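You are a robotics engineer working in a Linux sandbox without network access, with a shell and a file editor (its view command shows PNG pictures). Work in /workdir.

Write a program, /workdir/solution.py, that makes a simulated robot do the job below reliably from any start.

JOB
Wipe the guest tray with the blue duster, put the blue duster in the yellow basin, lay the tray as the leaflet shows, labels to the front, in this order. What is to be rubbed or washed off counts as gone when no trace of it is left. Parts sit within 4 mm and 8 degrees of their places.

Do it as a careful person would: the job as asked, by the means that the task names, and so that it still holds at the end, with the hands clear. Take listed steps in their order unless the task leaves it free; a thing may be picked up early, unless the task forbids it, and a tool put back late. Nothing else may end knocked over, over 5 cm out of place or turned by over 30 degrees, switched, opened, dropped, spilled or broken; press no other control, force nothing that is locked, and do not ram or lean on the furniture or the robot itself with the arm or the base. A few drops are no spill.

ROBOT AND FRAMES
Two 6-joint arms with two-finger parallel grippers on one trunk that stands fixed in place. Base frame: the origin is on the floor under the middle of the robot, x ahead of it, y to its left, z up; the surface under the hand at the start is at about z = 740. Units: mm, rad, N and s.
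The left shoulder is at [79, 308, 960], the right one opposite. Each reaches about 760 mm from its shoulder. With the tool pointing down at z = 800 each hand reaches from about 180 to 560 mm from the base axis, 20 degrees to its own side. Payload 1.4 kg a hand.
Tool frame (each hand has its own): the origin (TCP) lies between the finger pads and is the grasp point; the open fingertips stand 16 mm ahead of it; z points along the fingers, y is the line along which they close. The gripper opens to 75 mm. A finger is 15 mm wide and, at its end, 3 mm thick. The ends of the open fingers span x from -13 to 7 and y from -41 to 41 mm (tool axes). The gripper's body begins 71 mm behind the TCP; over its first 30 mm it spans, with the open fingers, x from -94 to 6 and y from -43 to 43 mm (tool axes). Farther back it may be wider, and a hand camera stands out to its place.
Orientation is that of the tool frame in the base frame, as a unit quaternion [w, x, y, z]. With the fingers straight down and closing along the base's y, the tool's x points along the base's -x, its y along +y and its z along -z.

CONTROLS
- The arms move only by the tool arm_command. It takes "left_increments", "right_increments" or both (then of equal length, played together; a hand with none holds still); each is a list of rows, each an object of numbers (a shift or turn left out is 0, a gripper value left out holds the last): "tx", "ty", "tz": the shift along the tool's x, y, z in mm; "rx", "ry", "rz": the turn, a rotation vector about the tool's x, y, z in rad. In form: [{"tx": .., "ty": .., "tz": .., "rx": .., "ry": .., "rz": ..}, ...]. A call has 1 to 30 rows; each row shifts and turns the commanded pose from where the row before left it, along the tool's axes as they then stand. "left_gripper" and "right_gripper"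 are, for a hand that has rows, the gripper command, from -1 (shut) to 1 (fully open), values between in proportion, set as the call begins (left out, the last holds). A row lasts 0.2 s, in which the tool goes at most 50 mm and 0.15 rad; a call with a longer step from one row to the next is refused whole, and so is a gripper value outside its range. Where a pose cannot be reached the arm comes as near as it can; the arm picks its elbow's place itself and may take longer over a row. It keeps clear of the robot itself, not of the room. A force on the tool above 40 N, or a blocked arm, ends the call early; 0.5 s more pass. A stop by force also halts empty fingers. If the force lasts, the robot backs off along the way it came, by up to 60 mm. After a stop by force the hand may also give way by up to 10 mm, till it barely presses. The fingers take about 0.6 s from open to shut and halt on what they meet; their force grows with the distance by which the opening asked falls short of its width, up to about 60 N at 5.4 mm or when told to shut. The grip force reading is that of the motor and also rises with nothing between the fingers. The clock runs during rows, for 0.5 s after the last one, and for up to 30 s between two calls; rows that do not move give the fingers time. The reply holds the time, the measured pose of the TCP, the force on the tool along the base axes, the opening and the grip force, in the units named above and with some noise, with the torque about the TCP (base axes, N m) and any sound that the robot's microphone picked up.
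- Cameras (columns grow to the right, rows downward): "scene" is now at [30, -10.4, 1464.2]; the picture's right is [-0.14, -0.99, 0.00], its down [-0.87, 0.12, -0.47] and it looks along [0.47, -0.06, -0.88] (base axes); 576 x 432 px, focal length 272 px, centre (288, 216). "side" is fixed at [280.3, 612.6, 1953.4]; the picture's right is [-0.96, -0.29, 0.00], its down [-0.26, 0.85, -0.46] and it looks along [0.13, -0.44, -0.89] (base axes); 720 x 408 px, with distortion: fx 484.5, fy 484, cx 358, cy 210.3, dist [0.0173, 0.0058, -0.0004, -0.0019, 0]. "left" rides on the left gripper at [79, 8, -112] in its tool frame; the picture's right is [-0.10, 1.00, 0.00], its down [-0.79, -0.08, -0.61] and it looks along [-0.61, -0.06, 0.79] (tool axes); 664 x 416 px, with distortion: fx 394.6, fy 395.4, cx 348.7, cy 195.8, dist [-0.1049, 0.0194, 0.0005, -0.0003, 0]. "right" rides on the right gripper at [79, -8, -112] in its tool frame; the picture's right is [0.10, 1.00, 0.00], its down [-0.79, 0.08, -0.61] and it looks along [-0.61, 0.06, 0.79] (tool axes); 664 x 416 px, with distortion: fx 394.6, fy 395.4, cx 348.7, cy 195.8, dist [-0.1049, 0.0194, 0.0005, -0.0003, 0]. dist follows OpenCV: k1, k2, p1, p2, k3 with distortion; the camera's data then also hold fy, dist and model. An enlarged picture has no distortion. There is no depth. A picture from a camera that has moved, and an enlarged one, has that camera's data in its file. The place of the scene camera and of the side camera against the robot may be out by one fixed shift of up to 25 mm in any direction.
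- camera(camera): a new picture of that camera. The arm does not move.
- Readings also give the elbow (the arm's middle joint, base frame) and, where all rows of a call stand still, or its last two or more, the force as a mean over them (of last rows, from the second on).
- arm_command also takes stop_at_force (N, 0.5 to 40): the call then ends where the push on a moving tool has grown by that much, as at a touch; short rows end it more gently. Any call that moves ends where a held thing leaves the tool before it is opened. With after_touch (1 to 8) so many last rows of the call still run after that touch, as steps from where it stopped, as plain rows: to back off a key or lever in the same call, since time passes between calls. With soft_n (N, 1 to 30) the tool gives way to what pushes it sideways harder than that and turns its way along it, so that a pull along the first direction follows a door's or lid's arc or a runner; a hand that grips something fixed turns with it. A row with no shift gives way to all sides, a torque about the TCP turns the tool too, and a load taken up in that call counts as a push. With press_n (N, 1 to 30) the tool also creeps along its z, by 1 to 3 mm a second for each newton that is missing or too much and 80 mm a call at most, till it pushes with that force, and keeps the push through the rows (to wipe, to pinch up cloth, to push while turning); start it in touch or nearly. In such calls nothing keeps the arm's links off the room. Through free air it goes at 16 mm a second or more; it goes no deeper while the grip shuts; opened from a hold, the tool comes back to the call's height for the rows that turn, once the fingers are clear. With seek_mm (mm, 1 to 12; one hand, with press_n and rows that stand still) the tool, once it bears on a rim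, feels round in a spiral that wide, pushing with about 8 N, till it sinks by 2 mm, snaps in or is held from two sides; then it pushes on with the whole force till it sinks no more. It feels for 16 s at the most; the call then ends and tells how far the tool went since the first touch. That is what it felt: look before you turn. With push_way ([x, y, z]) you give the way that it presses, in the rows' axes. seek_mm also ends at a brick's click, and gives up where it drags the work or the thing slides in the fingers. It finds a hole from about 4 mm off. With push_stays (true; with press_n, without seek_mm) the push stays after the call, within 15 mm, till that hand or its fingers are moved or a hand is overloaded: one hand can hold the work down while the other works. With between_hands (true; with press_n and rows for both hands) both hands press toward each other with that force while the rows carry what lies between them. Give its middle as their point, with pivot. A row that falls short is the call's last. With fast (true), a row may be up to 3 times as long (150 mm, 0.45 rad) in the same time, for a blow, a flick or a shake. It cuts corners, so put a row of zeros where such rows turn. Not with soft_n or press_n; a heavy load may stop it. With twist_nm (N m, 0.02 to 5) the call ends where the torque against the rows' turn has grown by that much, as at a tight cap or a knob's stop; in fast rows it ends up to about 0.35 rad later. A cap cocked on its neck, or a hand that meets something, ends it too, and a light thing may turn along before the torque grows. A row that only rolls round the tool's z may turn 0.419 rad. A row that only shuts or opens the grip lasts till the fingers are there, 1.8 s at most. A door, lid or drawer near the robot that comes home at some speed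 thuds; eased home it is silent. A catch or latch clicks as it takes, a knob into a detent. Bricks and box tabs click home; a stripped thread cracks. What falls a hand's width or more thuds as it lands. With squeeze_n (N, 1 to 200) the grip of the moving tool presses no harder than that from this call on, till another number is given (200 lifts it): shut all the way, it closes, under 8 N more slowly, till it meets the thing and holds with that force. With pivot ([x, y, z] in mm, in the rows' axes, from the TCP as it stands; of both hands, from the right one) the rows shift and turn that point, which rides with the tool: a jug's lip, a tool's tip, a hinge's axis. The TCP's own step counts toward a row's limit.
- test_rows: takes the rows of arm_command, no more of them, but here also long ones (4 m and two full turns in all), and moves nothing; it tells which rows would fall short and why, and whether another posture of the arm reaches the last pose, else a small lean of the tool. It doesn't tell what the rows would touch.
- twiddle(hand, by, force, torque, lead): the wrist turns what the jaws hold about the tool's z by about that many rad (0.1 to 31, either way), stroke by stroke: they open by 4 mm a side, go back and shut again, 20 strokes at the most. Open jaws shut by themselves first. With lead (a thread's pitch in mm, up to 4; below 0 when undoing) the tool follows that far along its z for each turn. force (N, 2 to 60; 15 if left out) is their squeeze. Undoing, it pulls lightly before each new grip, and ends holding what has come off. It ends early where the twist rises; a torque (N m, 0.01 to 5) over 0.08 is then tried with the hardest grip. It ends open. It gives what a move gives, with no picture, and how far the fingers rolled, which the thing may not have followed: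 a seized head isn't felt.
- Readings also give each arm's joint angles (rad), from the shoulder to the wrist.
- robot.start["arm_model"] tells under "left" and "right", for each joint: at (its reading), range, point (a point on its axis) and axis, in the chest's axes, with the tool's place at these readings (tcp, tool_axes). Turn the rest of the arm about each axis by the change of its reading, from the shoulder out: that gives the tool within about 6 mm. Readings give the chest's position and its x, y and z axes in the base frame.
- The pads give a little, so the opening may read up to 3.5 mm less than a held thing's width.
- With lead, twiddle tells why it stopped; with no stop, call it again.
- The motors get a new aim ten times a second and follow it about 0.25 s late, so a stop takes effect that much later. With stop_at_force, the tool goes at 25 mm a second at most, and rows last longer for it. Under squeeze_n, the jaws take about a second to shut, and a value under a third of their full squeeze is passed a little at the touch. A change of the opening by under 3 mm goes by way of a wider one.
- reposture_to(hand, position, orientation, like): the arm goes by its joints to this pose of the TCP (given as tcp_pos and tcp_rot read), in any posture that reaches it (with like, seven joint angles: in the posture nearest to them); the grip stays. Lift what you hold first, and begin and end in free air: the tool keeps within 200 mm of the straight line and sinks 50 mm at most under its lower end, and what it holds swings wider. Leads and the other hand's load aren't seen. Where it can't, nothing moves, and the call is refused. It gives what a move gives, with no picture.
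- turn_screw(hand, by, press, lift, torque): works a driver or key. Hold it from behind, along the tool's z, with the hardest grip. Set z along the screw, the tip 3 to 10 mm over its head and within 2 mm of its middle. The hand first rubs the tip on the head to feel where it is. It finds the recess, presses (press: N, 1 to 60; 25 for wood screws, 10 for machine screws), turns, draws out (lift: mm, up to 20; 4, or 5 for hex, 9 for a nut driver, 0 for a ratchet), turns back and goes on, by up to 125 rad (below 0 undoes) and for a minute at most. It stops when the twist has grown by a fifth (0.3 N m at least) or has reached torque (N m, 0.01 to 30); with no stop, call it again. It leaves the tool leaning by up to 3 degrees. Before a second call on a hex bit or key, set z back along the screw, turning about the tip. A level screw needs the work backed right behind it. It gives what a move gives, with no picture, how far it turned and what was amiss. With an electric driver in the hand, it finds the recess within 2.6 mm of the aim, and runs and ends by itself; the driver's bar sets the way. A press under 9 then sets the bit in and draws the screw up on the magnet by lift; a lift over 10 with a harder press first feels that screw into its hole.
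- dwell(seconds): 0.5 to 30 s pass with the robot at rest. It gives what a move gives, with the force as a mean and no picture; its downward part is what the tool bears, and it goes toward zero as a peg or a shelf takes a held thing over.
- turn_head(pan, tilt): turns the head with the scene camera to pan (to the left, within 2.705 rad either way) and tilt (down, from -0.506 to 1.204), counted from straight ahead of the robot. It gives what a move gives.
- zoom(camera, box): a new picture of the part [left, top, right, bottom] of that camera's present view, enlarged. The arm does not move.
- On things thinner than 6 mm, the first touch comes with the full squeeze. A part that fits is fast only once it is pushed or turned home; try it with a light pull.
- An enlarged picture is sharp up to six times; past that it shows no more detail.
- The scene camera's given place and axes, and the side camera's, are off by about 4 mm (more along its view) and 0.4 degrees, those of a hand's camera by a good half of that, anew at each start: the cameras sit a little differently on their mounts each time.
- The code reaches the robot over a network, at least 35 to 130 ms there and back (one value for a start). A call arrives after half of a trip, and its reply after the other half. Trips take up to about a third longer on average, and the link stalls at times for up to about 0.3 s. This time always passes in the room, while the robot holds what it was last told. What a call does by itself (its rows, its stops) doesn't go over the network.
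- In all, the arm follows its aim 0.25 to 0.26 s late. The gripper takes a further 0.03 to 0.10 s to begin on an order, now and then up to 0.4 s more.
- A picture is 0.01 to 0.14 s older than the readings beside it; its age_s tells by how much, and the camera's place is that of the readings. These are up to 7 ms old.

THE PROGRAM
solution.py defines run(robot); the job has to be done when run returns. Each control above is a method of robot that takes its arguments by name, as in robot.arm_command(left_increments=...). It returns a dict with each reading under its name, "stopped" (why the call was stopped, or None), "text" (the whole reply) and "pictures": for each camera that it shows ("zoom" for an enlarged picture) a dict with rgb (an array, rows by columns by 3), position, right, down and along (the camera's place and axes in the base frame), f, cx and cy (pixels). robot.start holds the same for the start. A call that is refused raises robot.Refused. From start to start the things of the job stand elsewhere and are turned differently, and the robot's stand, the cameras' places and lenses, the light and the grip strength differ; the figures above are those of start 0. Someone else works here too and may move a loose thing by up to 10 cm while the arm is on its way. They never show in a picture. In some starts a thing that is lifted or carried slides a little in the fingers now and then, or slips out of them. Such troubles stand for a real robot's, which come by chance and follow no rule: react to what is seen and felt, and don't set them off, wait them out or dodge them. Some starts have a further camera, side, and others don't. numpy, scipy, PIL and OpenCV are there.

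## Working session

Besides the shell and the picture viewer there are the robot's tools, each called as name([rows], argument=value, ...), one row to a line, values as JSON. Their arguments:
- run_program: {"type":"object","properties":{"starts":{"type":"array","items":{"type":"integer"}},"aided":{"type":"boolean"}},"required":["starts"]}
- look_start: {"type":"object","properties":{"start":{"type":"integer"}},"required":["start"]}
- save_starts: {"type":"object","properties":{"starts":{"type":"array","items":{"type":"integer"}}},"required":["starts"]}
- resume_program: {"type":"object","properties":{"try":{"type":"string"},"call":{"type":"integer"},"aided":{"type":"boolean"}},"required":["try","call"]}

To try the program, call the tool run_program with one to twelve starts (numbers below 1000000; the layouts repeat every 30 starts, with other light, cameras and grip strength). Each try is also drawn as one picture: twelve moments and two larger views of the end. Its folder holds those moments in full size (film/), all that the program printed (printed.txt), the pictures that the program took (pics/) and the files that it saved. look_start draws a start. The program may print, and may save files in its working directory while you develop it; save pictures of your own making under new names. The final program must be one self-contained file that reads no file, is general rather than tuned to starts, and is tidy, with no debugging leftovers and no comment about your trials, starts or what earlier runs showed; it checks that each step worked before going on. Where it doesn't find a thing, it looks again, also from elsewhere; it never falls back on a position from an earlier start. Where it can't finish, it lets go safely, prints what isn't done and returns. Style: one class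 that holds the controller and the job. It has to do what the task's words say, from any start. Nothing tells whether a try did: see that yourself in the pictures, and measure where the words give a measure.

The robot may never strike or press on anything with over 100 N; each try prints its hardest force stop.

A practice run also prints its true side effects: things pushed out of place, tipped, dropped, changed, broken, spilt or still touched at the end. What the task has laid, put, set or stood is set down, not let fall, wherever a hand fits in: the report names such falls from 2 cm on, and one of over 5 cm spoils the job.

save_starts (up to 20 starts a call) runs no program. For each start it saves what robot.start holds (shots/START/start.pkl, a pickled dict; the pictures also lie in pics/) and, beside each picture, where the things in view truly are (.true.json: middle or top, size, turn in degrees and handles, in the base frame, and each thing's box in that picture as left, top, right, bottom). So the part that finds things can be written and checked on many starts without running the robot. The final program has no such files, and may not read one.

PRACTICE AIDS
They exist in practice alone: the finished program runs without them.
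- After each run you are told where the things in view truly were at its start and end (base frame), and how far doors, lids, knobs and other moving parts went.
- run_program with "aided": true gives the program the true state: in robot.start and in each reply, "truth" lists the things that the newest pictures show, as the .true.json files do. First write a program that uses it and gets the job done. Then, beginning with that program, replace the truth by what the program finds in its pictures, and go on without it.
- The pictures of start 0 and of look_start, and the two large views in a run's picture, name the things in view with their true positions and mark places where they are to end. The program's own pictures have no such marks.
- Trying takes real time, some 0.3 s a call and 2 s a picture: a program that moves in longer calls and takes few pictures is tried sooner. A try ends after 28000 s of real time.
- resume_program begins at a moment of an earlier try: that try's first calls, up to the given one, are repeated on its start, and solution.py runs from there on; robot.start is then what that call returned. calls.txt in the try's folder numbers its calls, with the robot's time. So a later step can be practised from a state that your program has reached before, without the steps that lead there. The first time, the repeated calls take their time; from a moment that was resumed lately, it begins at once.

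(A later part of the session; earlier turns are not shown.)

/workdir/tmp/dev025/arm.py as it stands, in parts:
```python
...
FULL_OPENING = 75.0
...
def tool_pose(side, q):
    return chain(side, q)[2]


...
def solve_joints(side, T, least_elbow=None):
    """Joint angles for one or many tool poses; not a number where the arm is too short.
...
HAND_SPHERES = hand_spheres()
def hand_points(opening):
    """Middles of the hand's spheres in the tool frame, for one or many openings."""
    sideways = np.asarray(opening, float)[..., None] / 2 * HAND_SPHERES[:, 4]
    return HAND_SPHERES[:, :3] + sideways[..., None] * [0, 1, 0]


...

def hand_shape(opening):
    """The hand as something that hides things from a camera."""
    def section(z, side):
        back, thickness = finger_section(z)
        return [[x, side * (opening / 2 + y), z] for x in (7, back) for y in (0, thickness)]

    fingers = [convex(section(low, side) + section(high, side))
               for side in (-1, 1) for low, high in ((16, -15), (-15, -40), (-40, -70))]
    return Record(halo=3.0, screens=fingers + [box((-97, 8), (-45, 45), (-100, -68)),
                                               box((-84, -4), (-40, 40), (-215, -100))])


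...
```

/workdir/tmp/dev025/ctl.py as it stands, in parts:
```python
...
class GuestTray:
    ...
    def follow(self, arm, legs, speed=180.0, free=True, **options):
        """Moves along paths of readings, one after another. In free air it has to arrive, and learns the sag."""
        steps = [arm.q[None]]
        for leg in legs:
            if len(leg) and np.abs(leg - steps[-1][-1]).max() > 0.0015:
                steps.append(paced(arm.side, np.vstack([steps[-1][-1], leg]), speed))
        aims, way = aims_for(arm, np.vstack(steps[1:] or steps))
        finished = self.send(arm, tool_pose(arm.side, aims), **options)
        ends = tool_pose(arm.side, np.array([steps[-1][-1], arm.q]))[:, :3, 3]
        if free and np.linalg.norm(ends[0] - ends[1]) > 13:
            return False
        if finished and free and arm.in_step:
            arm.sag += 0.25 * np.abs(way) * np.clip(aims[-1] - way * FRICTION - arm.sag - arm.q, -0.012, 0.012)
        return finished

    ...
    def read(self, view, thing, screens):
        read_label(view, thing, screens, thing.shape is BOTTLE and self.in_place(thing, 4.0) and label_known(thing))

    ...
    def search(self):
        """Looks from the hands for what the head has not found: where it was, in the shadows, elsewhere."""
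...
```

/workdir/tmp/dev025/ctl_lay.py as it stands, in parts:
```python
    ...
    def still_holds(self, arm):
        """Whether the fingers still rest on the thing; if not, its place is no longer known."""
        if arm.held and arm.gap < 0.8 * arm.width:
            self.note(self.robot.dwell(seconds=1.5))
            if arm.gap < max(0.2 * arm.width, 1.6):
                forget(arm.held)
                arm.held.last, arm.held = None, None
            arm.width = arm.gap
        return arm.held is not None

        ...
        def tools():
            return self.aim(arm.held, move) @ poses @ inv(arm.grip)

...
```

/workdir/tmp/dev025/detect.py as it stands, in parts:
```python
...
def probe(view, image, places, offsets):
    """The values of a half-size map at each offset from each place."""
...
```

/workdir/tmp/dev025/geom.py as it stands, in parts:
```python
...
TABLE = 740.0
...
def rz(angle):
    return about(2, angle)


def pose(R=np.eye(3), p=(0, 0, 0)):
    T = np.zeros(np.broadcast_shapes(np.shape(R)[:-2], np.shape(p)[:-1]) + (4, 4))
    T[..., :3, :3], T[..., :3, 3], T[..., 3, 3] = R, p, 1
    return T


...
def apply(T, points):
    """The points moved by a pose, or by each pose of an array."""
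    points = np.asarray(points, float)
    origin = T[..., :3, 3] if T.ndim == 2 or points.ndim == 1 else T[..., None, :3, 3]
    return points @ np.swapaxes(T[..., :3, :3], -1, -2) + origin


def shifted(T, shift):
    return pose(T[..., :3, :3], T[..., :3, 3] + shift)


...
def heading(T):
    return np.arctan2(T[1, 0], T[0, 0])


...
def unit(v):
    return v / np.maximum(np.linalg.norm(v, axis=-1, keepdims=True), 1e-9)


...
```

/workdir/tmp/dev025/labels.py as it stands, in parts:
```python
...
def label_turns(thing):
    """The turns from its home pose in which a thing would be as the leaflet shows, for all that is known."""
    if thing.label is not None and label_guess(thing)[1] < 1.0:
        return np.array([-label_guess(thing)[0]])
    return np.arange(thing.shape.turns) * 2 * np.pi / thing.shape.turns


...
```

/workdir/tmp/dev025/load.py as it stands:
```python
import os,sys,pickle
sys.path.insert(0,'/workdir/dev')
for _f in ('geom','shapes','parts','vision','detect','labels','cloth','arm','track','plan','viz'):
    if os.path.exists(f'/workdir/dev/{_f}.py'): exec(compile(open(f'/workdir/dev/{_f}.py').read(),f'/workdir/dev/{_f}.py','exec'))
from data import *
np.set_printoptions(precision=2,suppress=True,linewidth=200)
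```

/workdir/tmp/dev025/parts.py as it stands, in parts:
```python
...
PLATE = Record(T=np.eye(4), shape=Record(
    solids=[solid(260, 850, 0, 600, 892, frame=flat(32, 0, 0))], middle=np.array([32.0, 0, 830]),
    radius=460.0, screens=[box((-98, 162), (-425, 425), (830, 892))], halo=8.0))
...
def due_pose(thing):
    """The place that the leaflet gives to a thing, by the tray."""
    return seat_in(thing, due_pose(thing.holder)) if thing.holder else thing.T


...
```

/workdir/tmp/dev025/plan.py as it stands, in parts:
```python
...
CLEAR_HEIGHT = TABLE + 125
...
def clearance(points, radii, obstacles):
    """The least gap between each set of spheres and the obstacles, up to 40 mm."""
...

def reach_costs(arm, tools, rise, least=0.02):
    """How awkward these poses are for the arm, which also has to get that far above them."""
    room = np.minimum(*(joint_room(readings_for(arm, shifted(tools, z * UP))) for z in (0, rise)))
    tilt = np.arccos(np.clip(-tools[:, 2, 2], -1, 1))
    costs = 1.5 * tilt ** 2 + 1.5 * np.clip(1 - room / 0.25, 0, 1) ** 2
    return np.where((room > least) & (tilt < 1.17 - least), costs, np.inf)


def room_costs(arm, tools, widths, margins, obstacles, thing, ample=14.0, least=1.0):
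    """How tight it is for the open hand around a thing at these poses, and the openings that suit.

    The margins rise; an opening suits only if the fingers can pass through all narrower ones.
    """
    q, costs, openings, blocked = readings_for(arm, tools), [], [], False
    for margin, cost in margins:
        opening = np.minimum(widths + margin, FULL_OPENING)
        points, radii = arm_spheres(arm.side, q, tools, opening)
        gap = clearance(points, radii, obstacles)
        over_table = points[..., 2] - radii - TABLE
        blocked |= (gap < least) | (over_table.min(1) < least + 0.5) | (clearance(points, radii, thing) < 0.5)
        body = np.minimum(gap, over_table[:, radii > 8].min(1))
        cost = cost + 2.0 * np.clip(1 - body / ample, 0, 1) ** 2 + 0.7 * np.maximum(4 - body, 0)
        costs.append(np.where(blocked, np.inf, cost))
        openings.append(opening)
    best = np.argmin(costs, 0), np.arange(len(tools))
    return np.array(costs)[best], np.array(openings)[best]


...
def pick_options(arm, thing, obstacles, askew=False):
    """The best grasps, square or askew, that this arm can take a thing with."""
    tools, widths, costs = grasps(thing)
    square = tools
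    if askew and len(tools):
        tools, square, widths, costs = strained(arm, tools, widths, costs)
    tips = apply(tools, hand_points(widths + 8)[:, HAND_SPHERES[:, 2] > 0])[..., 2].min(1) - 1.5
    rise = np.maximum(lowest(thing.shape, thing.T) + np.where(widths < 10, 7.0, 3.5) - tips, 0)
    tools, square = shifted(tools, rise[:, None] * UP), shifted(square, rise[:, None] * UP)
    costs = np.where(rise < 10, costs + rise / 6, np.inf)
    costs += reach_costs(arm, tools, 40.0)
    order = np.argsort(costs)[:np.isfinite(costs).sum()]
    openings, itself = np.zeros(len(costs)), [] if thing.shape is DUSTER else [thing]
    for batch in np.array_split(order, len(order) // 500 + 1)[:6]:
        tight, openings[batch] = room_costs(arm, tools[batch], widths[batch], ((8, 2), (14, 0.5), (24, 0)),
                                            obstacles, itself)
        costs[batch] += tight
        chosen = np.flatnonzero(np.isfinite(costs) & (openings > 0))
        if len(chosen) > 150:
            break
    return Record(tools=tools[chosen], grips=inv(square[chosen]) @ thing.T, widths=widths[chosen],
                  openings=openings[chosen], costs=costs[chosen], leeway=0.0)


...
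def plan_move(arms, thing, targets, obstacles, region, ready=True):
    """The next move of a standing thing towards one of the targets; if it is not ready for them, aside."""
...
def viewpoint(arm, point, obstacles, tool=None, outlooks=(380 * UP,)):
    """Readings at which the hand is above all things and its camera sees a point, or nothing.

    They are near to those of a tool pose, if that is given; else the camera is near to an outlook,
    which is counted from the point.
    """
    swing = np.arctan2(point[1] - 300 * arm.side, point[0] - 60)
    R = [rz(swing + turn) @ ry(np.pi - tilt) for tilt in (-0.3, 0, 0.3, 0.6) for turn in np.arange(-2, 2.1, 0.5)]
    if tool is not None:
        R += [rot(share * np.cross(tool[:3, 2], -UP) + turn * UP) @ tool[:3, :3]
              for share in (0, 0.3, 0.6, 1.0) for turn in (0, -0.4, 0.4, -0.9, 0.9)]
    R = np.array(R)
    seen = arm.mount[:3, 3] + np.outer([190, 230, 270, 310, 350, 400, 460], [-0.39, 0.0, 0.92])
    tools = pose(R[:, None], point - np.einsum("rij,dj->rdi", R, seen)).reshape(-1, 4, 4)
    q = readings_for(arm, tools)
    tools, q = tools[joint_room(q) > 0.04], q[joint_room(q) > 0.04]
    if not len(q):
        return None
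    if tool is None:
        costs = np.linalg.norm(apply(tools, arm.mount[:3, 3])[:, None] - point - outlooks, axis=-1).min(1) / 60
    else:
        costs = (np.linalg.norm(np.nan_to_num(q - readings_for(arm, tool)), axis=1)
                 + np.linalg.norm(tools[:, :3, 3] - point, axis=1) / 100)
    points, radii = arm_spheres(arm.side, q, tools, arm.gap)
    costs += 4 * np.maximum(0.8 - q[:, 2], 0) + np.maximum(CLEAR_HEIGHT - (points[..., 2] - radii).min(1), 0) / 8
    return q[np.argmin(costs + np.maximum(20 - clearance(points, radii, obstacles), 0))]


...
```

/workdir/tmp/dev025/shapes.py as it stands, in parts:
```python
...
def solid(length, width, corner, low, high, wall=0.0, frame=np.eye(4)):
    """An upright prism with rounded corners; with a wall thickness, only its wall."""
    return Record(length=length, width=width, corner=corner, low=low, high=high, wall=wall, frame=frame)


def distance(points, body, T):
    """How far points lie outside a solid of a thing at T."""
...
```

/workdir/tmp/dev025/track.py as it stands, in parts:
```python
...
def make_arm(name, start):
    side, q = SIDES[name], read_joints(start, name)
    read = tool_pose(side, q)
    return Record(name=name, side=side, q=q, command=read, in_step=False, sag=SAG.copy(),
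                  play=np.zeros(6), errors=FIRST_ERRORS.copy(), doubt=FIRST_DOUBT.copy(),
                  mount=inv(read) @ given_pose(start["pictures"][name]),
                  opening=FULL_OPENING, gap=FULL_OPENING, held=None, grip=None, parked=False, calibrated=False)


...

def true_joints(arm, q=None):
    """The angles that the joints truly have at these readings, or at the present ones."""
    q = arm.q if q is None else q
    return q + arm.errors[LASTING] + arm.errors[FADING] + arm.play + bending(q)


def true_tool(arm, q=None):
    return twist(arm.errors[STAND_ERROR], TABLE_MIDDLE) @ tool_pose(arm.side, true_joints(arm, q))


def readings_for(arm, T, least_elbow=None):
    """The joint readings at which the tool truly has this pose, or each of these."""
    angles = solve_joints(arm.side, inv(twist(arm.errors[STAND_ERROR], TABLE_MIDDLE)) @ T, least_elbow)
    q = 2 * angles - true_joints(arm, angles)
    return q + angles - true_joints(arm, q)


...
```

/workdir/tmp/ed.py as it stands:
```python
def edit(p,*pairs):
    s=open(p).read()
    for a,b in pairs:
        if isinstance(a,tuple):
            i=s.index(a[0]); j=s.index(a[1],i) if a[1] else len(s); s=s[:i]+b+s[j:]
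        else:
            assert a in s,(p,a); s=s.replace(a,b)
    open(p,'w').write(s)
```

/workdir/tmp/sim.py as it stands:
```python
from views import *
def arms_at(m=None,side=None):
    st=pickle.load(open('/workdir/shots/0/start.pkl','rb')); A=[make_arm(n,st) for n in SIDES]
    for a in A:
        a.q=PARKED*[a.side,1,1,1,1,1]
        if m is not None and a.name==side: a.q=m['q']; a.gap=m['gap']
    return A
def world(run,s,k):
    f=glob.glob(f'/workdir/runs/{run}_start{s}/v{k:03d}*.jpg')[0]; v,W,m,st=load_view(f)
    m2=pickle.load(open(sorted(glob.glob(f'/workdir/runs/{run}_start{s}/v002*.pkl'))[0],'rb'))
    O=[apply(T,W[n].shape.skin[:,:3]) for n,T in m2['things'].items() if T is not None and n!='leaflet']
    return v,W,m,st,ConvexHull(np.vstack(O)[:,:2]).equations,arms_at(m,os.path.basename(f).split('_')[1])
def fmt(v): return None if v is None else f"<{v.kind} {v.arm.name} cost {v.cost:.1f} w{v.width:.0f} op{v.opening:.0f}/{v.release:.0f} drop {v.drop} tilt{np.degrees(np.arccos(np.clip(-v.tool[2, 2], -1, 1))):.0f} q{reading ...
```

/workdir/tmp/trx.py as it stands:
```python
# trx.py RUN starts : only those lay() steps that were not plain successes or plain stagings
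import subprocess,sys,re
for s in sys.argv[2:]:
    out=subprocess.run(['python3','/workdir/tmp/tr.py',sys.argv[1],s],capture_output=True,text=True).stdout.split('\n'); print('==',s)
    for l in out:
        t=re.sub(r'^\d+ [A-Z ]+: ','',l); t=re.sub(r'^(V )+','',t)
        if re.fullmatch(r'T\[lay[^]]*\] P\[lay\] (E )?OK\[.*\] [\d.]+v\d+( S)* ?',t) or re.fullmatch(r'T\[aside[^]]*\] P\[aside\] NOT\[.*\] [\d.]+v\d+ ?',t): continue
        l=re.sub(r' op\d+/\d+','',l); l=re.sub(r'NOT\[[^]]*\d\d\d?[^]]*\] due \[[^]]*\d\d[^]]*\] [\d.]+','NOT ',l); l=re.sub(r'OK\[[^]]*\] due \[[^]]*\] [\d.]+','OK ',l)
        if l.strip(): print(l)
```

```bash
cd /workdir && grep -n -i -m6 "body\|out of reach" runs/025_start48/trace.txt | cut -c1-420; echo; grep -n -i -m6 "body\|out of reach" runs/025_start59/trace.txt | cut -c1-420; echo; grep -c -i "body\|out of reach" runs/025_start*/trace.txt runs/024_start*/trace.txt; python3 tmp/trx.py 025 48 | head -20 | cut -c1-250; cat dev/views.py
```

```text
8:   find carton rack:[477. 342. 740.] bottle stand:[227. 337. 740.] soap dish:[583. 413. 740.] back coaster:[ 649. -321.  740.] front coaster:[543. -93. 740.] vanity kit:[465. 531. 740.] shower cap:[365. 324. 740.] dental kit:[307. 345. 740.] conditioner:[529. 516. 740.] shower gel:[310. 251. 740.] shampoo:[254. 491. 740.] body lotion:[341. 403. 740.] soap:[569. 315. 740.] back glass:[ 523. -290.  740.] front glass:
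141:  #130 381.0 arm left_gr=0.76 left_in=11 tcp [220. 376. 822.] lag [   5.  154.   71. -228.    9.    4.] F [0.5, 0.2, -0.9] gap 65.7 stopped in row 10 (left hand): the arm was blocked (arm near the robot's body); the commanded pose is now the measured one stops so far: 1 stopped in row 10 (left hand): the arm was blocked (arm near the robot's body); the commanded pose is now the measured one
489:  #325 670.3 arm left_gr=0.76 left_in=8 tcp [219. 345. 828.] lag [   6.  193.   83. -275.    9.    6.] F [-0.2, 0.1, -0.1] gap 66.0 stopped in row 7 (left hand): the arm was blocked (arm near the robot's body); the commanded pose is now the measured one stops so far: 2 stopped in row 7 (left hand): the arm was blocked (arm near the robot's body); the commanded pose is now the measured one
693:  #456 863.3 arm left_gr=0.76 left_in=8 tcp [219. 346. 831.] lag [   8.  198.   84. -283.   -6.    9.] F [0.0, -0.1, 0.2] gap 65.5 stopped in row 7 (left hand): the arm was blocked (arm near the robot's body); the commanded pose is now the measured one stops so far: 3 stopped in row 7 (left hand): the arm was blocked (arm near the robot's body); the commanded pose is now the measured one
829:  #544 996.8 arm left_gr=0.76 left_in=8 tcp [220. 346. 827.] lag [   9.  184.   80. -264.   -7.    5.] F [-0.8, -0.5, -0.5] gap 66.1 stopped in row 7 (left hand): the arm was blocked (arm near the robot's body); the commanded pose is now the measured one stops so far: 4 stopped in row 7 (left hand): the arm was blocked (arm near the robot's body); the commanded pose is now the measured one

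8:   find carton rack:[401. 386. 740.] bottle stand:[209. 463. 740.] soap dish:[519. 434. 740.] back coaster:[ 401. -149.  740.] front coaster:[ 635. -301.  740.] vanity kit:[629. 360. 740.] shower cap:[491. 196. 740.] dental kit:[213. 640. 740.] conditioner:- shower gel:[320. 309. 740.] shampoo:[503. 139. 740.] body lotion:[517. 329. 740.] soap:[480. 613. 740.] back glass:[ 525. -182.  740.] front glass:[512. -28. 7
696:lay( body lotion )
697:take( body lotion <lay left cost 0.0 w35 op59/55 tilt0 to [317.  83. 749.]> )
699:  look v118_left_body_lotion <sup 0.82 n107 [-0.4  0.1  0.1] [0. 2. 0.]>  body lotion:1.02[-0.3  0.3] 
700:   label body lotion [38.  1.]
702:  look v119_left_body_lotion <sup 0.84 n106 [ 0.5 -0.1  0.3] [-0. -2. -0.]>  body lotion:1.05[ 0.3 -0.1] 

runs/025_start37/trace.txt:21
runs/025_start38/trace.txt:20
runs/025_start39/trace.txt:32
runs/025_start42/trace.txt:19
runs/025_start43/trace.txt:19
runs/025_start46/trace.txt:18
runs/025_start48/trace.txt:5
runs/025_start49/trace.txt:20
runs/025_start50/trace.txt:18
runs/025_start52/trace.txt:17
runs/025_start59/trace.txt:19
runs/025_start60/trace.txt:22
runs/024_start31/trace.txt:19
runs/024_start32/trace.txt:16
runs/024_start33/trace.txt:16
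runs/024_start34/trace.txt:16
runs/024_start35/trace.txt:17
runs/024_start36/trace.txt:26
runs/024_start40/trace.txt:13
runs/024_start41/trace.txt:14
runs/024_start44/trace.txt:16
runs/024_start45/trace.txt:42
runs/024_start47/trace.txt:16
runs/024_start55/trace.txt:42
== 48
S T[> )] P[aside] S 
137 BOTTLE STAND: T[lay L c2.8 w52 tilt5] Txv027 NOT v027 
144 BOTTLE STAND: T[lay L c2.8 w52 tilt5] Txv028 NOT v028 
153 BOTTLE STAND: T[lay L c2.8 w52 tilt5] Txv029 NOT v029 
164 BOTTLE STAND: T[lay L c2.8 w52 tilt5] Txv030 NOT v030 
267 BOTTLE STAND: T[lay L c2.9 w52 tilt5] Txv049 NOT v049 
276 BOTTLE STAND: T[lay L c2.9 w52 tilt5] Txv050 NOT v050 
287 BOTTLE STAND: T[lay L c2.9 w52 tilt5] Txv051 NOT v051 
296 BOTTLE STAND: T[lay L c2.9 w52 tilt5] Txv052 NOT v052 
305 BOTTLE STAND: T[lay L c2.9 w52 tilt5] Txv053 NOT v053 
316 BOTTLE STAND: T[lay L c2.9 w52 tilt5] Txv054 NOT v054 S 
332 VANITY KIT: T[lay L c0.0 w22 tilt0] P[lay] E E OK v065 
436 SOAP DISH: OK v072 
485 BOTTLE STAND: T[lay L c3.2 w52 tilt10] Txv081 NOT v081 
492 BOTTLE STAND: T[lay L c2.6 w52 tilt10] Txv082 NOT v082 S 
511 BOTTLE STAND: T[lay L c2.6 w52 tilt10] Txv084 NOT v084 
519 BOTTLE STAND: T[lay L c2.6 w52 tilt10] Txv085 NOT v085 S 
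571 DENTAL KIT: OK v092 
675 DENTAL KIT: T[lay L c0.0 w22 tilt0] Txv110 OK v110 
from load import *
import json,re
def load_view(f):
    m=pickle.load(open(f[:-3]+'pkl','rb')); c=m['centre']+0.5
    v=make_view(dict(rgb=cv2.imread(f)[:,:,::-1],f=m['f'],cx=c[0],cy=c[1]),m['T']); W=make_things()
    for n,T in m['things'].items(): W[n].T=T
    held=m.get('held'); st=[t for t in W.values() if t.T is not None and t.name!=held]
    if 'tool' in m:
        v.blinds.append(Record(T=m['tool'],shape=hand_shape(m['gap'])))
    v.screens=st+v.blinds
    if held:
        W[held].T=m['tool']@m['grip']; v.screens.append(Record(T=W[held].T,shape=W[held].shape))
    return v,W,m,st
def hand_views(d):
    """file, arm, given camera pose, lag"""
    J=[json.load(open(f)) for f in sorted(glob.glob(d+'/pics/*_zoom.json'),key=lambda f:int(os.path.basename(f).split('_')[0]))]
    J=[j for j in J if j['f']<600]; out=[]; lag={}; held=None
    for l in open(d+'/trace.txt'):
        m=re.match(r'  #\d+ [\d.]+ arm .*(left|right)_in?=.* lag \[([^]]*)\]',l)
        if m: lag[m.group(1)]=np.array(m.group(2).split(),float)
        m=re.match(r'  look (v\d+_(left|right)\S*) ',l)
        if m: out.append((f'{d}/{m.group(1)}.jpg',m.group(2),given_pose(J[len(out)]),lag.get(m.group(2),np.zeros(6))))
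    assert len(out)==len(J),(len(out),len(J))
    return out
```

```bash
cd /workdir && grep -h -o "stopped in row [0-9]* ([a-z]* hand): [^;]*;\|out of reach[^.;]*" runs/02[45]_start*/trace.txt | sed 's/row [0-9]*//; s/[0-9.]\+/N/g' | sort | uniq -c | sort -rn | head -20; grep -l "near the robot" runs/02[1-5]_start*/trace.txt; grep -n "near the robot" runs/025_start59/trace.txt | cut -c1-200 | head -4; python3 tmp/trx.py 025 59 | cut -c1-200 | head -30
```

```text
     10 stopped in  (left hand): the held thing left the tool;
      8 stopped in  (left hand): the arm was blocked (arm near the robot's body);
      4 stopped in  (right hand): the held thing left the tool;
runs/025_start48/trace.txt
== 59
S T[> )] P[aside] S T[> )] P[aside] S T[> )] P[aside] S 
334 SOAP DISH: T[nudge L c3.0 w4 tilt15] Txv065 OK v065 S 
370 VANITY KIT: T[lay L c0.0 w22 tilt0] P[lay] E E OK v081 
479 SOAP DISH: T[nudge L c3.0 w4 tilt15] Txv089 OK v089 
526 VANITY KIT: OK v096 S 
533 CONDITIONER: V V T[lay L c1.5 w35 tilt15] Txv100 NOT v100 
551 SOAP DISH: OK v100 
553 CONDITIONER: V V T[lay L c1.3 w35 tilt15] Txv101 NOT v101 
571 CONDITIONER: V V T[lay L c1.3 w35 tilt15] Txv102 NOT v102 
591 CONDITIONER: V V T[lay L c1.3 w35 tilt15] Txv103 NOT v103 
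735 CONDITIONER: V V T[lay L c1.6 w24 tilt10] Txv125 NOT v125 
751 CONDITIONER: V V T[lay L c1.6 w24 tilt10] Txv128 NOT v128 
771 CONDITIONER: V V T[lay L c1.6 w24 tilt10] Txv130 NOT v130 
789 CONDITIONER: V V T[lay L c1.6 w24 tilt10] Txv133 NOT v133 
807 CONDITIONER: V V T[lay L c1.6 w24 tilt10] Txv136 NOT v136 
827 SHOWER CAP: T[lay L c0.0 w22 tilt0] Txv137 OK v137 
836 SHAMPOO: T[lay L c0.0 w35 tilt0] Txv138 OK v138 
844 CONDITIONER: V V T[lay L c1.5 w24 tilt10] Txv140 NOT v140 
861 CONDITIONER: V V T[lay L c1.6 w24 tilt10] Txv141 NOT v141 
879 CONDITIONER: V V T[lay L c1.6 w24 tilt10] Txv142 NOT v142 
899 CONDITIONER: V V T[lay L c1.6 w24 tilt10] Txv143 NOT v143 
917 CONDITIONER: V V T[lay L c1.6 w24 tilt10] Txv145 NOT v145 S 
1026 SHOWER GEL: OK v159 
1066 CONDITIONER: V V T[lay L c1.5 w24 tilt10] Txv167 NOT v167 S 
1128 FRONT COVER: T[lay R c0.6 w59 tilt0] P[lay] E ixv179 ex P[lay] E OK v183 
1180 CONDITIONER: V V T[lay L c1.5 w24 tilt10] Txv184 NOT v184 S
```

```bash
cd /workdir && sed -n '533,552p' runs/025_start59/trace.txt | cut -c1-260; sed -n '735,750p' runs/025_start59/trace.txt | cut -c1-260
```

```text
lay( conditioner )
visit( conditioner )
  #392 791.7 rep hand=left like=[-2.3560976403104354, 0.2918755157454752, 0.0, 1.6183308761107031, 1.2247864160867101, 1.5800529840184812, -0.01001443292423925] tcp [-156.  514.  947.] lag [  5.  24. -25.  -2.  -1.  -2.] F [0.1, 0.7, 0.0] gap 41.4 
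  #393 798.3 arm left_in=30 tcp [117. 397. 949.] lag [-28. -41.  51.  10.  28. 149.] F [-0.8, 0.0, -0.2] gap 41.4 
  #394 799.4 arm left_in=2 tcp [122. 390. 942.] lag [-9. -2.  7.  8.  5. -1.] F [-1.0, -0.6, 0.3] gap 41.4 
  look v098_left_conditioner <sup 0.75 n675 [ 0.9 -0.8 -0.9] [-3. -1.  6.]>  carton rack:0.92[ 0.9 -1.3] shower cap:0.96[ 1.7 -1.7] 
 visit -> True
visit( conditioner )
  #396 800.6 arm left_in=2 tcp [121. 388. 939.] lag [-3. 10.  7.  2. -8. -4.] F [-0.2, 0.3, 0.8] gap 41.4 
  look v099_left_conditioner <sup 0.76 n665 [ 0.6 -0.6 -0.5] [-2.  0. -4.]>  
 visit -> True
take( conditioner <lay left cost 1.5 w35 op49/55 tilt15 to [317. 174. 749.]> )
  #398 805.0 arm left_in=17 tcp [198. 309. 882.] lag [-7. 12.  6. -5. -6. -7.] F [-0.2, 0.1, -0.3] gap 41.4 
  look v100_left_conditioner <sup 0.78 n593 [-1.   0.1 -0.4] [-1.  2. -1.]>  conditioner:1.01[ 0.6 -0.3] 
   label conditioner [139.  34.]
  #400 806.7 arm left_gr=0.31 left_in=5 tcp [184. 323. 875.] lag [  9.  67.  51. -96.  -4.  10.] F [-0.2, -0.3, -0.2] gap 49.3 
 take -> False
 NOT LAID conditioner [-138.6 -128.6   -9. ] due [-126.7  141. ] 129.6
lay( soap dish )
 LAID soap dish [-1.  -2.2  0. ] due [-2.2  1.1] 0.4
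lay( conditioner )
visit( conditioner )
  #491 940.4 arm left_in=20 tcp [129. 391. 944.] lag [ 87. -47.  31.  34.  20.  83.] F [0.4, 0.3, 1.1] gap 54.2 
 visit -> False
visit( conditioner )
  #492 941.3 rep hand=left like=[-0.945834398394529, -0.6104318269625569, 0.0, 2.3651526439265673, 1.4641334861978867, 1.3057492039717857, -1.8779973878804386] tcp [130. 391. 944.] lag [ 2. -7. -0.  6. -1.  3.] F [0.0, 0.9, 0.4] gap 54.2 
  #493 942.3 arm left_in=2 tcp [128. 391. 945.] lag [ 70. -26.  28.  25.  21.  68.] F [0.3, 0.6, 0.9] gap 54.2 
 visit -> False
take( conditioner <lay left cost 1.6 w24 op48/44 tilt10 to [318. 175. 749.]> )
  #494 943.3 rep hand=left like=[-0.9649886624337123, -0.626150266692545, 0.0, 2.3677138846793, 1.4678867329912995, 1.3019867603326358, -1.8950186148133608] tcp [128. 392. 945.] lag [-2. -1. -2.  0.  0. -4.] F [-0.6, -1.3, 0.1] gap 54.2 
  #495 947.3 arm left_in=17 tcp [189. 314. 886.] lag [  2.   9.   8. -12.  -6.  -2.] F [0.0, 0.8, -0.4] gap 54.2 
  look v125_left_conditioner <sup 0.71 n557 [0.6 0.2 0.2] [-0. -0.  1.]>  conditioner:1.05[-0.2 -0.6] 
   label conditioner [139.  34.]
  #497 949.4 arm left_gr=0.27 left_in=7 tcp [184. 322. 877.] lag [  -0.   66.   58. -106.   -8.    6.] F [0.2, 0.1, 1.2] gap 47.6 
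 take -> False
 NOT LAID conditioner [-139.3 -127.4   -9. ] due [-127.1  140.7] 130.7
```

```bash
cd /workdir && cat > tmp/e_a.py <<'EOF'
exec(open('/workdir/tmp/ed.py').read())
edit('/workdir/dev/arm.py',
('''def hand_shape(opening):''',
'''def body_gap(side, q, opening):
    """How far the hand stays from where the robot halts it, near the plate or the shoulder of its own body."""
    points = apply(tool_pose(side, q), hand_points(opening))
    plate = distance(points, solid(320, 856, 0, 600, 851), np.eye(4))
    shoulder = np.hypot(points[..., 0] - 60, points[..., 1] - 300 * side) - 66
    guards = 6 * np.abs(HAND_SPHERES[:, 4]) + 13 * (HAND_SPHERES[:, 0] > 70)
    return (np.minimum(plate, shoulder) - HAND_SPHERES[:, 3] - guards).min(-1)


def hand_shape(opening):'''))
edit('/workdir/dev/track.py',
('''held=None, grip=None, parked=False, calibrated=False)''','''held=None, grip=None, parked=False, calibrated=False,
                  balked=[])'''))
edit('/workdir/dev/plan.py',
('''def reach_costs(arm, tools, rise, least=0.02):''',
'''def balk_costs(arm, tools):
    """What it costs that the arm has failed to get to poses like these, or to the same higher up."""
    return sum(2.5 * np.exp(-((tools - T)[:, :2, 3] ** 2).sum(1) / 40 ** 2
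                            - ((tools - T)[:, :3, :3] ** 2).sum((1, 2)) / 0.42 ** 2) for T in arm.balked)


def reach_costs(arm, tools, rise, least=0.02):'''),
('''    costs = 1.5 * tilt ** 2 + 1.5 * np.clip(1 - room / 0.25, 0, 1) ** 2
''','''    costs = 1.5 * tilt ** 2 + 1.5 * np.clip(1 - room / 0.25, 0, 1) ** 2 + balk_costs(arm, tools)
'''),
('''    q, costs, openings, blocked = readings_for(arm, tools), [], [], False
''','''    q, costs, openings, blocked = readings_for(arm, tools), [], [], False
    obstacles = [other for other in obstacles if other is not PLATE]
'''),
('''        gap = clearance(points, radii, obstacles)
        over_table''','''        gap = np.minimum(clearance(points, radii, obstacles), body_gap(arm.side, q, opening) - 3)
        over_table'''),
('''    costs += 4 * np.maximum(0.8 - q[:, 2], 0) + np.maximum(CLEAR_HEIGHT - (points[..., 2] - radii).min(1), 0) / 8
    return q[np.argmin(costs + np.maximum(20 - clearance(points, radii, obstacles), 0))]''',
'''    costs += 4 * np.maximum(0.8 - q[:, 2], 0) + np.maximum(CLEAR_HEIGHT - (points[..., 2] - radii).min(1), 0) / 8
    gaps = np.minimum(clearance(points, radii, obstacles), body_gap(arm.side, q, FULL_OPENING) + 8)
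    return q[np.argmin(costs + balk_costs(arm, tools) + np.maximum(20 - gaps, 0))]'''))
edit('/workdir/dev/ctl.py',
('''        ends = tool_pose(arm.side, np.array([steps[-1][-1], arm.q]))[:, :3, 3]
        if free and np.linalg.norm(ends[0] - ends[1]) > 13:
            return False
''','''        goal, reached = true_tool(arm, np.array([steps[-1][-1], arm.q]))
        if free and np.linalg.norm((goal - reached)[:3, 3]) > 13:
            if not slackened(arm):
                arm.balked.append(goal)
            return False
'''))
edit('/workdir/dev/ctl_lay.py',
('''        if arm.held and arm.gap < 0.8 * arm.width:
''','''        if slackened(arm):
'''))
edit('/workdir/dev/track.py',
('''def true_joints(arm, q=None):''','''def slackened(arm):
    """Whether the fingers have closed further than on what they took."""
    return arm.held is not None and arm.gap < 0.8 * arm.width


def true_joints(arm, q=None):'''))
EOF
python3 tmp/e_a.py
cat > tmp/pb3.py <<'EOF'
from load import *
import pickle,re
D=sum((pickle.load(open(f'/workdir/runs/026_start{s}/probe.pkl','rb')) for s in (48,59)),[])
B=[];F=[];O=[]
for side,qs,Ts,gaps,op,text in D:
    m=re.search(r'fall short: row ([\d, ]+) \(row (\d+): ([^;]*); short by ([\d.]+) mm and ([\d.]+)',text)
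    if not m:
        F.append(body_gap(side,qs[-1],op)); continue
    k=int(m.group(2))-8
    if k>1 and 'body' in m.group(3):
        T=shifted(Ts[k],float(m.group(4))*unit(Ts[k-1,:3,3]-Ts[k,:3,3]))
        B.append(body_gap(side,solve_joints(side,T),op)); O.append(T)
B=np.array(B)
print(len(B),np.nanpercentile(B,[0,2,5,25,50,75,90,95,98,100]).round(1),len(F),np.percentile(F,[0,2,5,25]).round(1))
for i in np.argsort(-B)[:6]: print(B[i].round(1),O[i][:3,3].round(),O[i][:3,2],O[i][:3,0])
EOF
./py ../tmp/pb3.py
```

```text
200 [-28.4 -14.8 -12.7  -4.7  -1.4   0.    1.9   3.    5.    7.5] 220 [-26.6 -16.2  -6.3   2.9]
7.5 [275. 265. 884.] [ 0.32 -0.76 -0.56] [ 0.55 -0.33  0.77]
7.4 [ 259. -138.  816.] [ 0.   -0.64 -0.77] [ 0.97 -0.18  0.16]
6.1 [284.  80. 795.] [ 0.23  0.3  -0.93] [ 0.62 -0.78 -0.1 ]
5.2 [ 284. -356.  849.] [ 0.22  0.78 -0.59] [0.71 0.29 0.64]
5.0 [275. -93. 758.] [ 0.  0. -1.] [ 0.73 -0.69  0.  ]
4.8 [281.  19. 815.] [ 0.42  0.26 -0.87] [ 0.41 -0.91 -0.07]
```

```bash
cd /workdir && cat > tmp/pa.py <<'EOF'
from sim import *
import time
for run,s,k,name in (('025',48,27,'bottle stand'),('025',59,100,'conditioner')):
    v,W,m,st,region,A=world(run,s,k)
    a=A[0]
    read=tool_pose(a.side,m['q']); print('true-read',(m['tool']-read)[:3,3],'nominal',(true_tool(a,m['q'])-read)[:3,3])
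    t=W[name]; print(t.T[:3,3],np.degrees(heading(t.T)))
    obst=[x for x in st if x is not t]+[PLATE]
    for dx in (-15,0,15):
        for arm in A: arm.errors[18]=3.5+dx; arm.balked=[]
        for lab in ((None,) if t.label is None else (None,0,1.5,3,4.5)):
            turns=label_turns(t) if lab is None else np.array([lab])
            targets=due_pose(t)@pose(rz(turns))
            t0=time.time(); mv=plan_move(A,t,targets,obst,region)
            if mv is None or mv.kind=='hook': print(dx,lab,mv and mv.kind); continue
            q=readings_for(mv.arm,mv.tool)
            print(dx,lab,fmt(mv),'gap',body_gap(mv.arm.side,q,mv.opening).round(1),round(time.time()-t0,1))
            if lab is None:
                mv.arm.balked.append(mv.tool); mv=plan_move(A,t,targets,obst,region); print('   balked',fmt(mv)); A[0].balked=[]
EOF
./py ../tmp/pa.py
```

```text
true-read [ 1.07 -9.18  0.48] nominal [-0.09 -0.39 -0.98]
[226.67 337.   740.  ] 88.6826506561294
-15 None <lay left cost 1.8 w52 op66/72 drop 2.5 tilt10 q[-0.19  0.21  2.72  0.25 -0.17  1.41] to [328.  57. 744.]> gap 11.7 0.1
   balked <lay left cost 2.5 w52 op75/72 drop 2.5 tilt5 q[ 0.57  0.23  2.59  0.28 -0.08 -0.97] to [328.  57. 744.]>
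0 None <set aside left cost 10.8 w52 op60/72 drop 0.0 tilt4 q[-0.04  0.15  2.71  0.36 -0.02  1.55] to [460. 270. 740.]> gap 4.8 2.0
   balked <set aside left cost 10.5 w52 op60/72 drop 0.0 tilt7 q[ 0.62  0.29  2.55  0.41  0.05 -0.93] to [460. 270. 740.]>
15 None None
true-read [ 8.17 -6.9   1.16] nominal [ 0.76 -0.08 -1.52]
[191.7 315.1 740. ] -5.953357882976326e-07
-15 None <lay left cost 0.8 w35 op59/55 drop 2.5 tilt15 q[-0.12  0.21  2.46  0.72 -0.1   0.39] to [318. 174. 749.]> gap 11.1 0.2
   balked <lay left cost 0.9 w35 op59/55 drop 2.5 tilt20 q[ 0.06  0.34  2.34  0.82 -0.02  0.06] to [318. 174. 749.]>
-15 0 <lay left cost 0.8 w35 op59/55 drop 2.5 tilt15 q[-0.12  0.21  2.46  0.72 -0.1   0.39] to [318. 174. 749.]> gap 11.1 0.2
-15 1.5 <lay left cost 0.8 w24 op48/44 drop 2.5 tilt5 q[-0.13 -0.11  2.55  0.78 -0.05  0.65] to [318. 174. 749.]> gap 12.9 0.2
-15 3 <lay left cost 0.8 w24 op48/44 drop 2.5 tilt5 q[-0.13 -0.11  2.55  0.78 -0.05  0.65] to [318. 174. 749.]> gap 12.9 0.2
-15 4.5 <lay left cost 1.1 w24 op48/44 drop 2.5 tilt15 q[ 0.35  0.1   2.42  0.88  0.11 -0.43] to [318. 174. 749.]> gap 13.0 0.2
0 None <lay left cost 1.4 w24 op48/44 drop 2.5 tilt25 q[ 0.06  0.29  2.3   1.01 -0.03  0.06] to [318. 174. 749.]> gap 12.1 0.3
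   balked <lay left cost 3.8 w24 op38/44 drop 2.5 tilt25 q[-0.06  0.27  2.32  1.   -0.09  0.19] to [318. 174. 749.]>
0 0 <lay left cost 1.4 w24 op48/44 drop 2.5 tilt25 q[ 0.06  0.29  2.3   1.01 -0.03  0.06] to [318. 174. 749.]> gap 12.1 0.3
0 1.5 <lay left cost 3.6 w24 op48/44 drop 2.5 tilt25 q[ 0.06  0.29  2.3   1.01 -0.03  0.06] to [318. 174. 749.]> gap 12.1 0.3
0 3 <lay left cost 1.4 w24 op48/44 drop 2.5 tilt25 q[ 0.06  0.29  2.3   1.01 -0.03  0.06] to [318. 174. 749.]> gap 12.1 0.3
0 4.5 <set aside left cost 4.4 w24 op48/44 drop 0.0 tilt25 q[ 0.06  0.29  2.3   1.01 -0.03  0.06] to [175. 540. 740.]> gap 12.1 0.5
15 None None
15 0 None
15 1.5 None
15 3 None
15 4.5 None
```

```bash
cd /workdir && cat > tmp/e_a2.py <<'EOF'
exec(open('/workdir/tmp/ed.py').read())
edit('/workdir/dev/plan.py',
('''    costs += reach_costs(arm, tools, 40.0)
    order''','''    costs += reach_costs(arm, tools, 40.0)
    close = np.flatnonzero(np.isfinite(costs) & (tools[:, 0, 3] < 260))
    costs[close[body_gap(arm.side, readings_for(arm, tools[close]), widths[close] + 8) < 4]] = np.inf
    order'''))
EOF
python3 tmp/e_a2.py; sed -i 's/for dx in (-15,0,15):/for dx in (0,4,8,15,22):/; s/(None,0,1.5,3,4.5)/(None,1.5,4.5)/' tmp/pa.py; ./py ../tmp/pa.py
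```

```text
true-read [ 1.07 -9.18  0.48] nominal [-0.09 -0.39 -0.98]
[226.67 337.   740.  ] 88.6826506561294
0 None <set aside left cost 9.5 w52 op60/72 drop 0.0 tilt8 q[ 0.6   0.3   2.52  0.45  0.03 -0.95] to [460. 270. 740.]> gap 8.0 2.3
   balked <set aside left cost 9.9 w52 op60/72 drop 0.0 tilt9 q[-0.14  0.2   2.69  0.37 -0.11  1.44] to [460. 270. 740.]>
4 None <set aside left cost 10.1 w52 op66/72 drop 0.0 tilt10 q[ 0.56  0.29  2.49  0.48 -0.15 -0.99] to [460. 270. 740.]> gap 7.1 2.4
   balked <set aside left cost 12.0 w52 op60/72 drop 0.0 tilt15 q[0.03 0.15 2.65 0.5  0.22 1.63] to [460. 270. 740.]>
8 None <set aside left cost 11.2 w52 op66/72 drop 0.0 tilt15 q[ 0.55  0.34  2.43  0.57 -0.18 -1.01] to [460. 270. 740.]> gap 7.8 2.1
   balked <set aside left cost 13.6 w52 op66/72 drop 0.0 tilt17 q[ 0.61  0.42  2.39  0.64  0.01 -0.96] to [460. 270. 740.]>
15 None <set aside left cost 14.7 w52 op60/72 drop 0.0 tilt17 q[ 0.52  0.32  2.44  0.59 -0.23 -1.06] to [460. 270. 740.]> gap 5.8 1.7
   balked <set aside left cost 17.2 w52 op66/72 drop 0.0 tilt17 q[ 0.56  0.37  2.39  0.63 -0.19 -1.01] to [460. 270. 740.]>
22 None None
true-read [ 8.17 -6.9   1.16] nominal [ 0.76 -0.08 -1.52]
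[191.7 315.1 740. ] -5.953357882976326e-07
0 None <lay left cost 1.4 w24 op48/44 drop 2.5 tilt25 q[ 0.06  0.29  2.3   1.01 -0.03  0.06] to [318. 174. 749.]> gap 12.1 0.1
   balked <lay left cost 3.8 w24 op38/44 drop 2.5 tilt25 q[-0.06  0.27  2.32  1.   -0.09  0.19] to [318. 174. 749.]>
0 1.5 <lay left cost 3.6 w24 op48/44 drop 2.5 tilt25 q[ 0.06  0.29  2.3   1.01 -0.03  0.06] to [318. 174. 749.]> gap 12.1 0.1
0 4.5 <set aside left cost 4.4 w24 op48/44 drop 0.0 tilt25 q[ 0.06  0.29  2.3   1.01 -0.03  0.06] to [175. 540. 740.]> gap 12.1 0.3
4 None <lay left cost 2.0 w24 op48/44 drop 2.5 tilt25 q[ 0.06  0.27  2.31  1.   -0.03  0.06] to [318. 174. 749.]> gap 8.1 0.1
   balked <lay left cost 4.4 w24 op48/44 drop 2.5 tilt35 q[ 0.06  0.46  2.19  1.12 -0.03  0.05] to [318. 174. 749.]>
4 1.5 <lay left cost 4.1 w24 op48/44 drop 2.5 tilt25 q[ 0.06  0.27  2.31  1.   -0.03  0.06] to [318. 174. 749.]> gap 8.1 0.0
4 4.5 <set aside left cost 5.0 w24 op48/44 drop 0.0 tilt25 q[ 0.06  0.27  2.31  1.   -0.03  0.06] to [175. 540. 740.]> gap 8.1 0.3
8 None <lay left cost 4.9 w24 op48/44 drop 2.5 tilt25 q[ 0.06  0.26  2.33  1.   -0.03  0.06] to [318. 174. 749.]> gap 4.1 0.0
   balked <lay left cost 7.4 w24 op48/44 drop 2.5 tilt25 q[ 0.06  0.26  2.33  1.   -0.03  0.06] to [318. 174. 749.]>
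8 1.5 <lay left cost 7.0 w24 op48/44 drop 2.5 tilt25 q[ 0.06  0.26  2.33  1.   -0.03  0.06] to [318. 174. 749.]> gap 4.1 0.0
8 4.5 <set aside left cost 7.9 w24 op48/44 drop 0.0 tilt25 q[ 0.06  0.26  2.33  1.   -0.03  0.06] to [175. 540. 740.]> gap 4.1 0.2
15 None None
15 1.5 None
15 4.5 None
22 None None
22 1.5 None
22 4.5 None
```

```bash
cd /workdir && cat > tmp/e_a3.py <<'EOF'
exec(open('/workdir/tmp/ed.py').read())
edit('/workdir/dev/plan.py',
('''widths[close] + 8) < 4]] = np.inf''','''widths[close] + 8) < -2]] = np.inf'''),
(('''        gap = np.minimum(clearance(points, radii, obstacles), body_gap''','''        openings.append(opening)'''),
'''        gap, own = clearance(points, radii, obstacles), body_gap(arm.side, q, opening)
        over_table = points[..., 2] - radii - TABLE
        blocked |= (gap < least) | (over_table.min(1) < least + 0.5) | (clearance(points, radii, thing) < 0.5)
        blocked |= own < -2
        gap = np.minimum(gap, over_table[:, radii > 8].min(1))
        cost += 2.0 * np.clip(1 - gap / ample, 0, 1) ** 2 + 0.7 * np.maximum(4 - gap, 0) + np.maximum(9 - own, 0) / 2
        costs.append(np.where(blocked, np.inf, cost))
'''))
EOF
python3 tmp/e_a3.py; sed -n '/^def room_costs/,/^def sight/p' dev/plan.py; ./py ../tmp/pa.py
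```

```text
def room_costs(arm, tools, widths, margins, obstacles, thing, ample=14.0, least=1.0):
    """How tight it is for the open hand around a thing at these poses, and the openings that suit.

    The margins rise; an opening suits only if the fingers can pass through all narrower ones.
    """
    q, costs, openings, blocked = readings_for(arm, tools), [], [], False
    obstacles = [other for other in obstacles if other is not PLATE]
    for margin, cost in margins:
        opening = np.minimum(widths + margin, FULL_OPENING)
        points, radii = arm_spheres(arm.side, q, tools, opening)
        gap, own = clearance(points, radii, obstacles), body_gap(arm.side, q, opening)
        over_table = points[..., 2] - radii - TABLE
        blocked |= (gap < least) | (over_table.min(1) < least + 0.5) | (clearance(points, radii, thing) < 0.5)
        blocked |= own < -2
        gap = np.minimum(gap, over_table[:, radii > 8].min(1))
        cost += 2.0 * np.clip(1 - gap / ample, 0, 1) ** 2 + 0.7 * np.maximum(4 - gap, 0) + np.maximum(9 - own, 0) / 2
        costs.append(np.where(blocked, np.inf, cost))
        openings.append(opening)
    best = np.argmin(costs, 0), np.arange(len(tools))
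    return np.array(costs)[best], np.array(openings)[best]


def sight_costs(arm, tools, point, obstacles):
true-read [ 1.07 -9.18  0.48] nominal [-0.09 -0.39 -0.98]
[226.67 337.   740.  ] 88.6826506561294
0 None <lay left cost 6.9 w52 op60/72 drop 2.5 tilt5 q[ 0.63  0.26  2.6   0.34  0.06 -0.91] to [328.  57. 744.]> gap 2.5 0.1
   balked <lay left cost 7.6 w52 op60/72 drop 2.5 tilt5 q[-0.11  0.13  2.78  0.25 -0.09  1.48] to [328.  57. 744.]>
4 None <lay left cost 8.9 w52 op60/72 drop 2.5 tilt5 q[ 0.64  0.25  2.61  0.34  0.06 -0.9 ] to [328.  57. 744.]> gap -1.5 0.0
   balked <lay left cost 10.2 w52 op60/72 drop 2.5 tilt10 q[ 0.56  0.13  2.7   0.22 -0.16 -0.98] to [328.  57. 744.]>
8 None <set aside left cost 13.0 w52 op60/72 drop 0.0 tilt13 q[ 0.62  0.36  2.46  0.55  0.02 -0.94] to [460. 270. 740.]> gap 4.7 2.5
   balked <set aside left cost 14.0 w52 op60/72 drop 0.0 tilt11 q[ 0.53  0.2   2.6   0.37 -0.2  -1.02] to [460. 270. 740.]>
15 None <set aside left cost 14.4 w52 op66/72 drop 0.0 tilt17 q[ 0.52  0.32  2.44  0.59 -0.23 -1.06] to [460. 270. 740.]> gap 3.0 2.2
   balked <set aside left cost 16.9 w52 op66/72 drop 0.0 tilt17 q[ 0.52  0.32  2.44  0.59 -0.23 -1.06] to [460. 270. 740.]>
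22 None <set aside left cost 17.8 w52 op60/72 drop 0.0 tilt17 q[ 0.54  0.31  2.46  0.57 -0.23 -1.02] to [460. 270. 740.]> gap -1.3 1.7
   balked <set aside left cost 20.3 w52 op60/72 drop 0.0 tilt17 q[ 0.54  0.31  2.46  0.57 -0.23 -1.02] to [460. 270. 740.]>
true-read [ 8.17 -6.9   1.16] nominal [ 0.76 -0.08 -1.52]
[191.7 315.1 740. ] -5.953357882976326e-07
0 None <lay left cost 1.2 w24 op48/44 drop 2.5 tilt25 q[ 0.06  0.29  2.3   1.01 -0.03  0.06] to [318. 174. 749.]> gap 12.1 0.2
   balked <lay left cost 3.7 w24 op48/44 drop 2.5 tilt25 q[ 0.06  0.29  2.3   1.01 -0.03  0.06] to [318. 174. 749.]>
0 1.5 <lay left cost 3.4 w24 op48/44 drop 2.5 tilt25 q[ 0.06  0.29  2.3   1.01 -0.03  0.06] to [318. 174. 749.]> gap 12.1 0.1
0 4.5 <set aside left cost 4.2 w24 op48/44 drop 0.0 tilt25 q[ 0.06  0.29  2.3   1.01 -0.03  0.06] to [175. 540. 740.]> gap 12.1 0.5
4 None <lay left cost 1.6 w24 op48/44 drop 2.5 tilt25 q[ 0.06  0.27  2.31  1.   -0.03  0.06] to [318. 174. 749.]> gap 8.1 0.1
   balked <lay left cost 4.1 w24 op48/44 drop 2.5 tilt25 q[ 0.06  0.27  2.31  1.   -0.03  0.06] to [318. 174. 749.]>
4 1.5 <lay left cost 3.7 w24 op48/44 drop 2.5 tilt25 q[ 0.06  0.27  2.31  1.   -0.03  0.06] to [318. 174. 749.]> gap 8.1 0.1
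4 4.5 <set aside left cost 4.6 w24 op48/44 drop 0.0 tilt25 q[ 0.06  0.27  2.31  1.   -0.03  0.06] to [175. 540. 740.]> gap 8.1 0.4
8 None <lay left cost 3.6 w24 op48/44 drop 2.5 tilt25 q[ 0.06  0.26  2.33  1.   -0.03  0.06] to [318. 174. 749.]> gap 4.1 0.1
   balked <lay left cost 6.1 w24 op48/44 drop 2.5 tilt25 q[ 0.06  0.26  2.33  1.   -0.03  0.06] to [318. 174. 749.]>
8 1.5 <lay left cost 5.7 w24 op48/44 drop 2.5 tilt25 q[ 0.06  0.26  2.33  1.   -0.03  0.06] to [318. 174. 749.]> gap 4.1 0.1
8 4.5 <set aside left cost 6.6 w24 op48/44 drop 0.0 tilt25 q[ 0.06  0.26  2.33  1.   -0.03  0.06] to [175. 540. 740.]> gap 4.1 0.3
15 None None
15 1.5 None
15 4.5 None
22 None None
22 1.5 None
22 4.5 None
```

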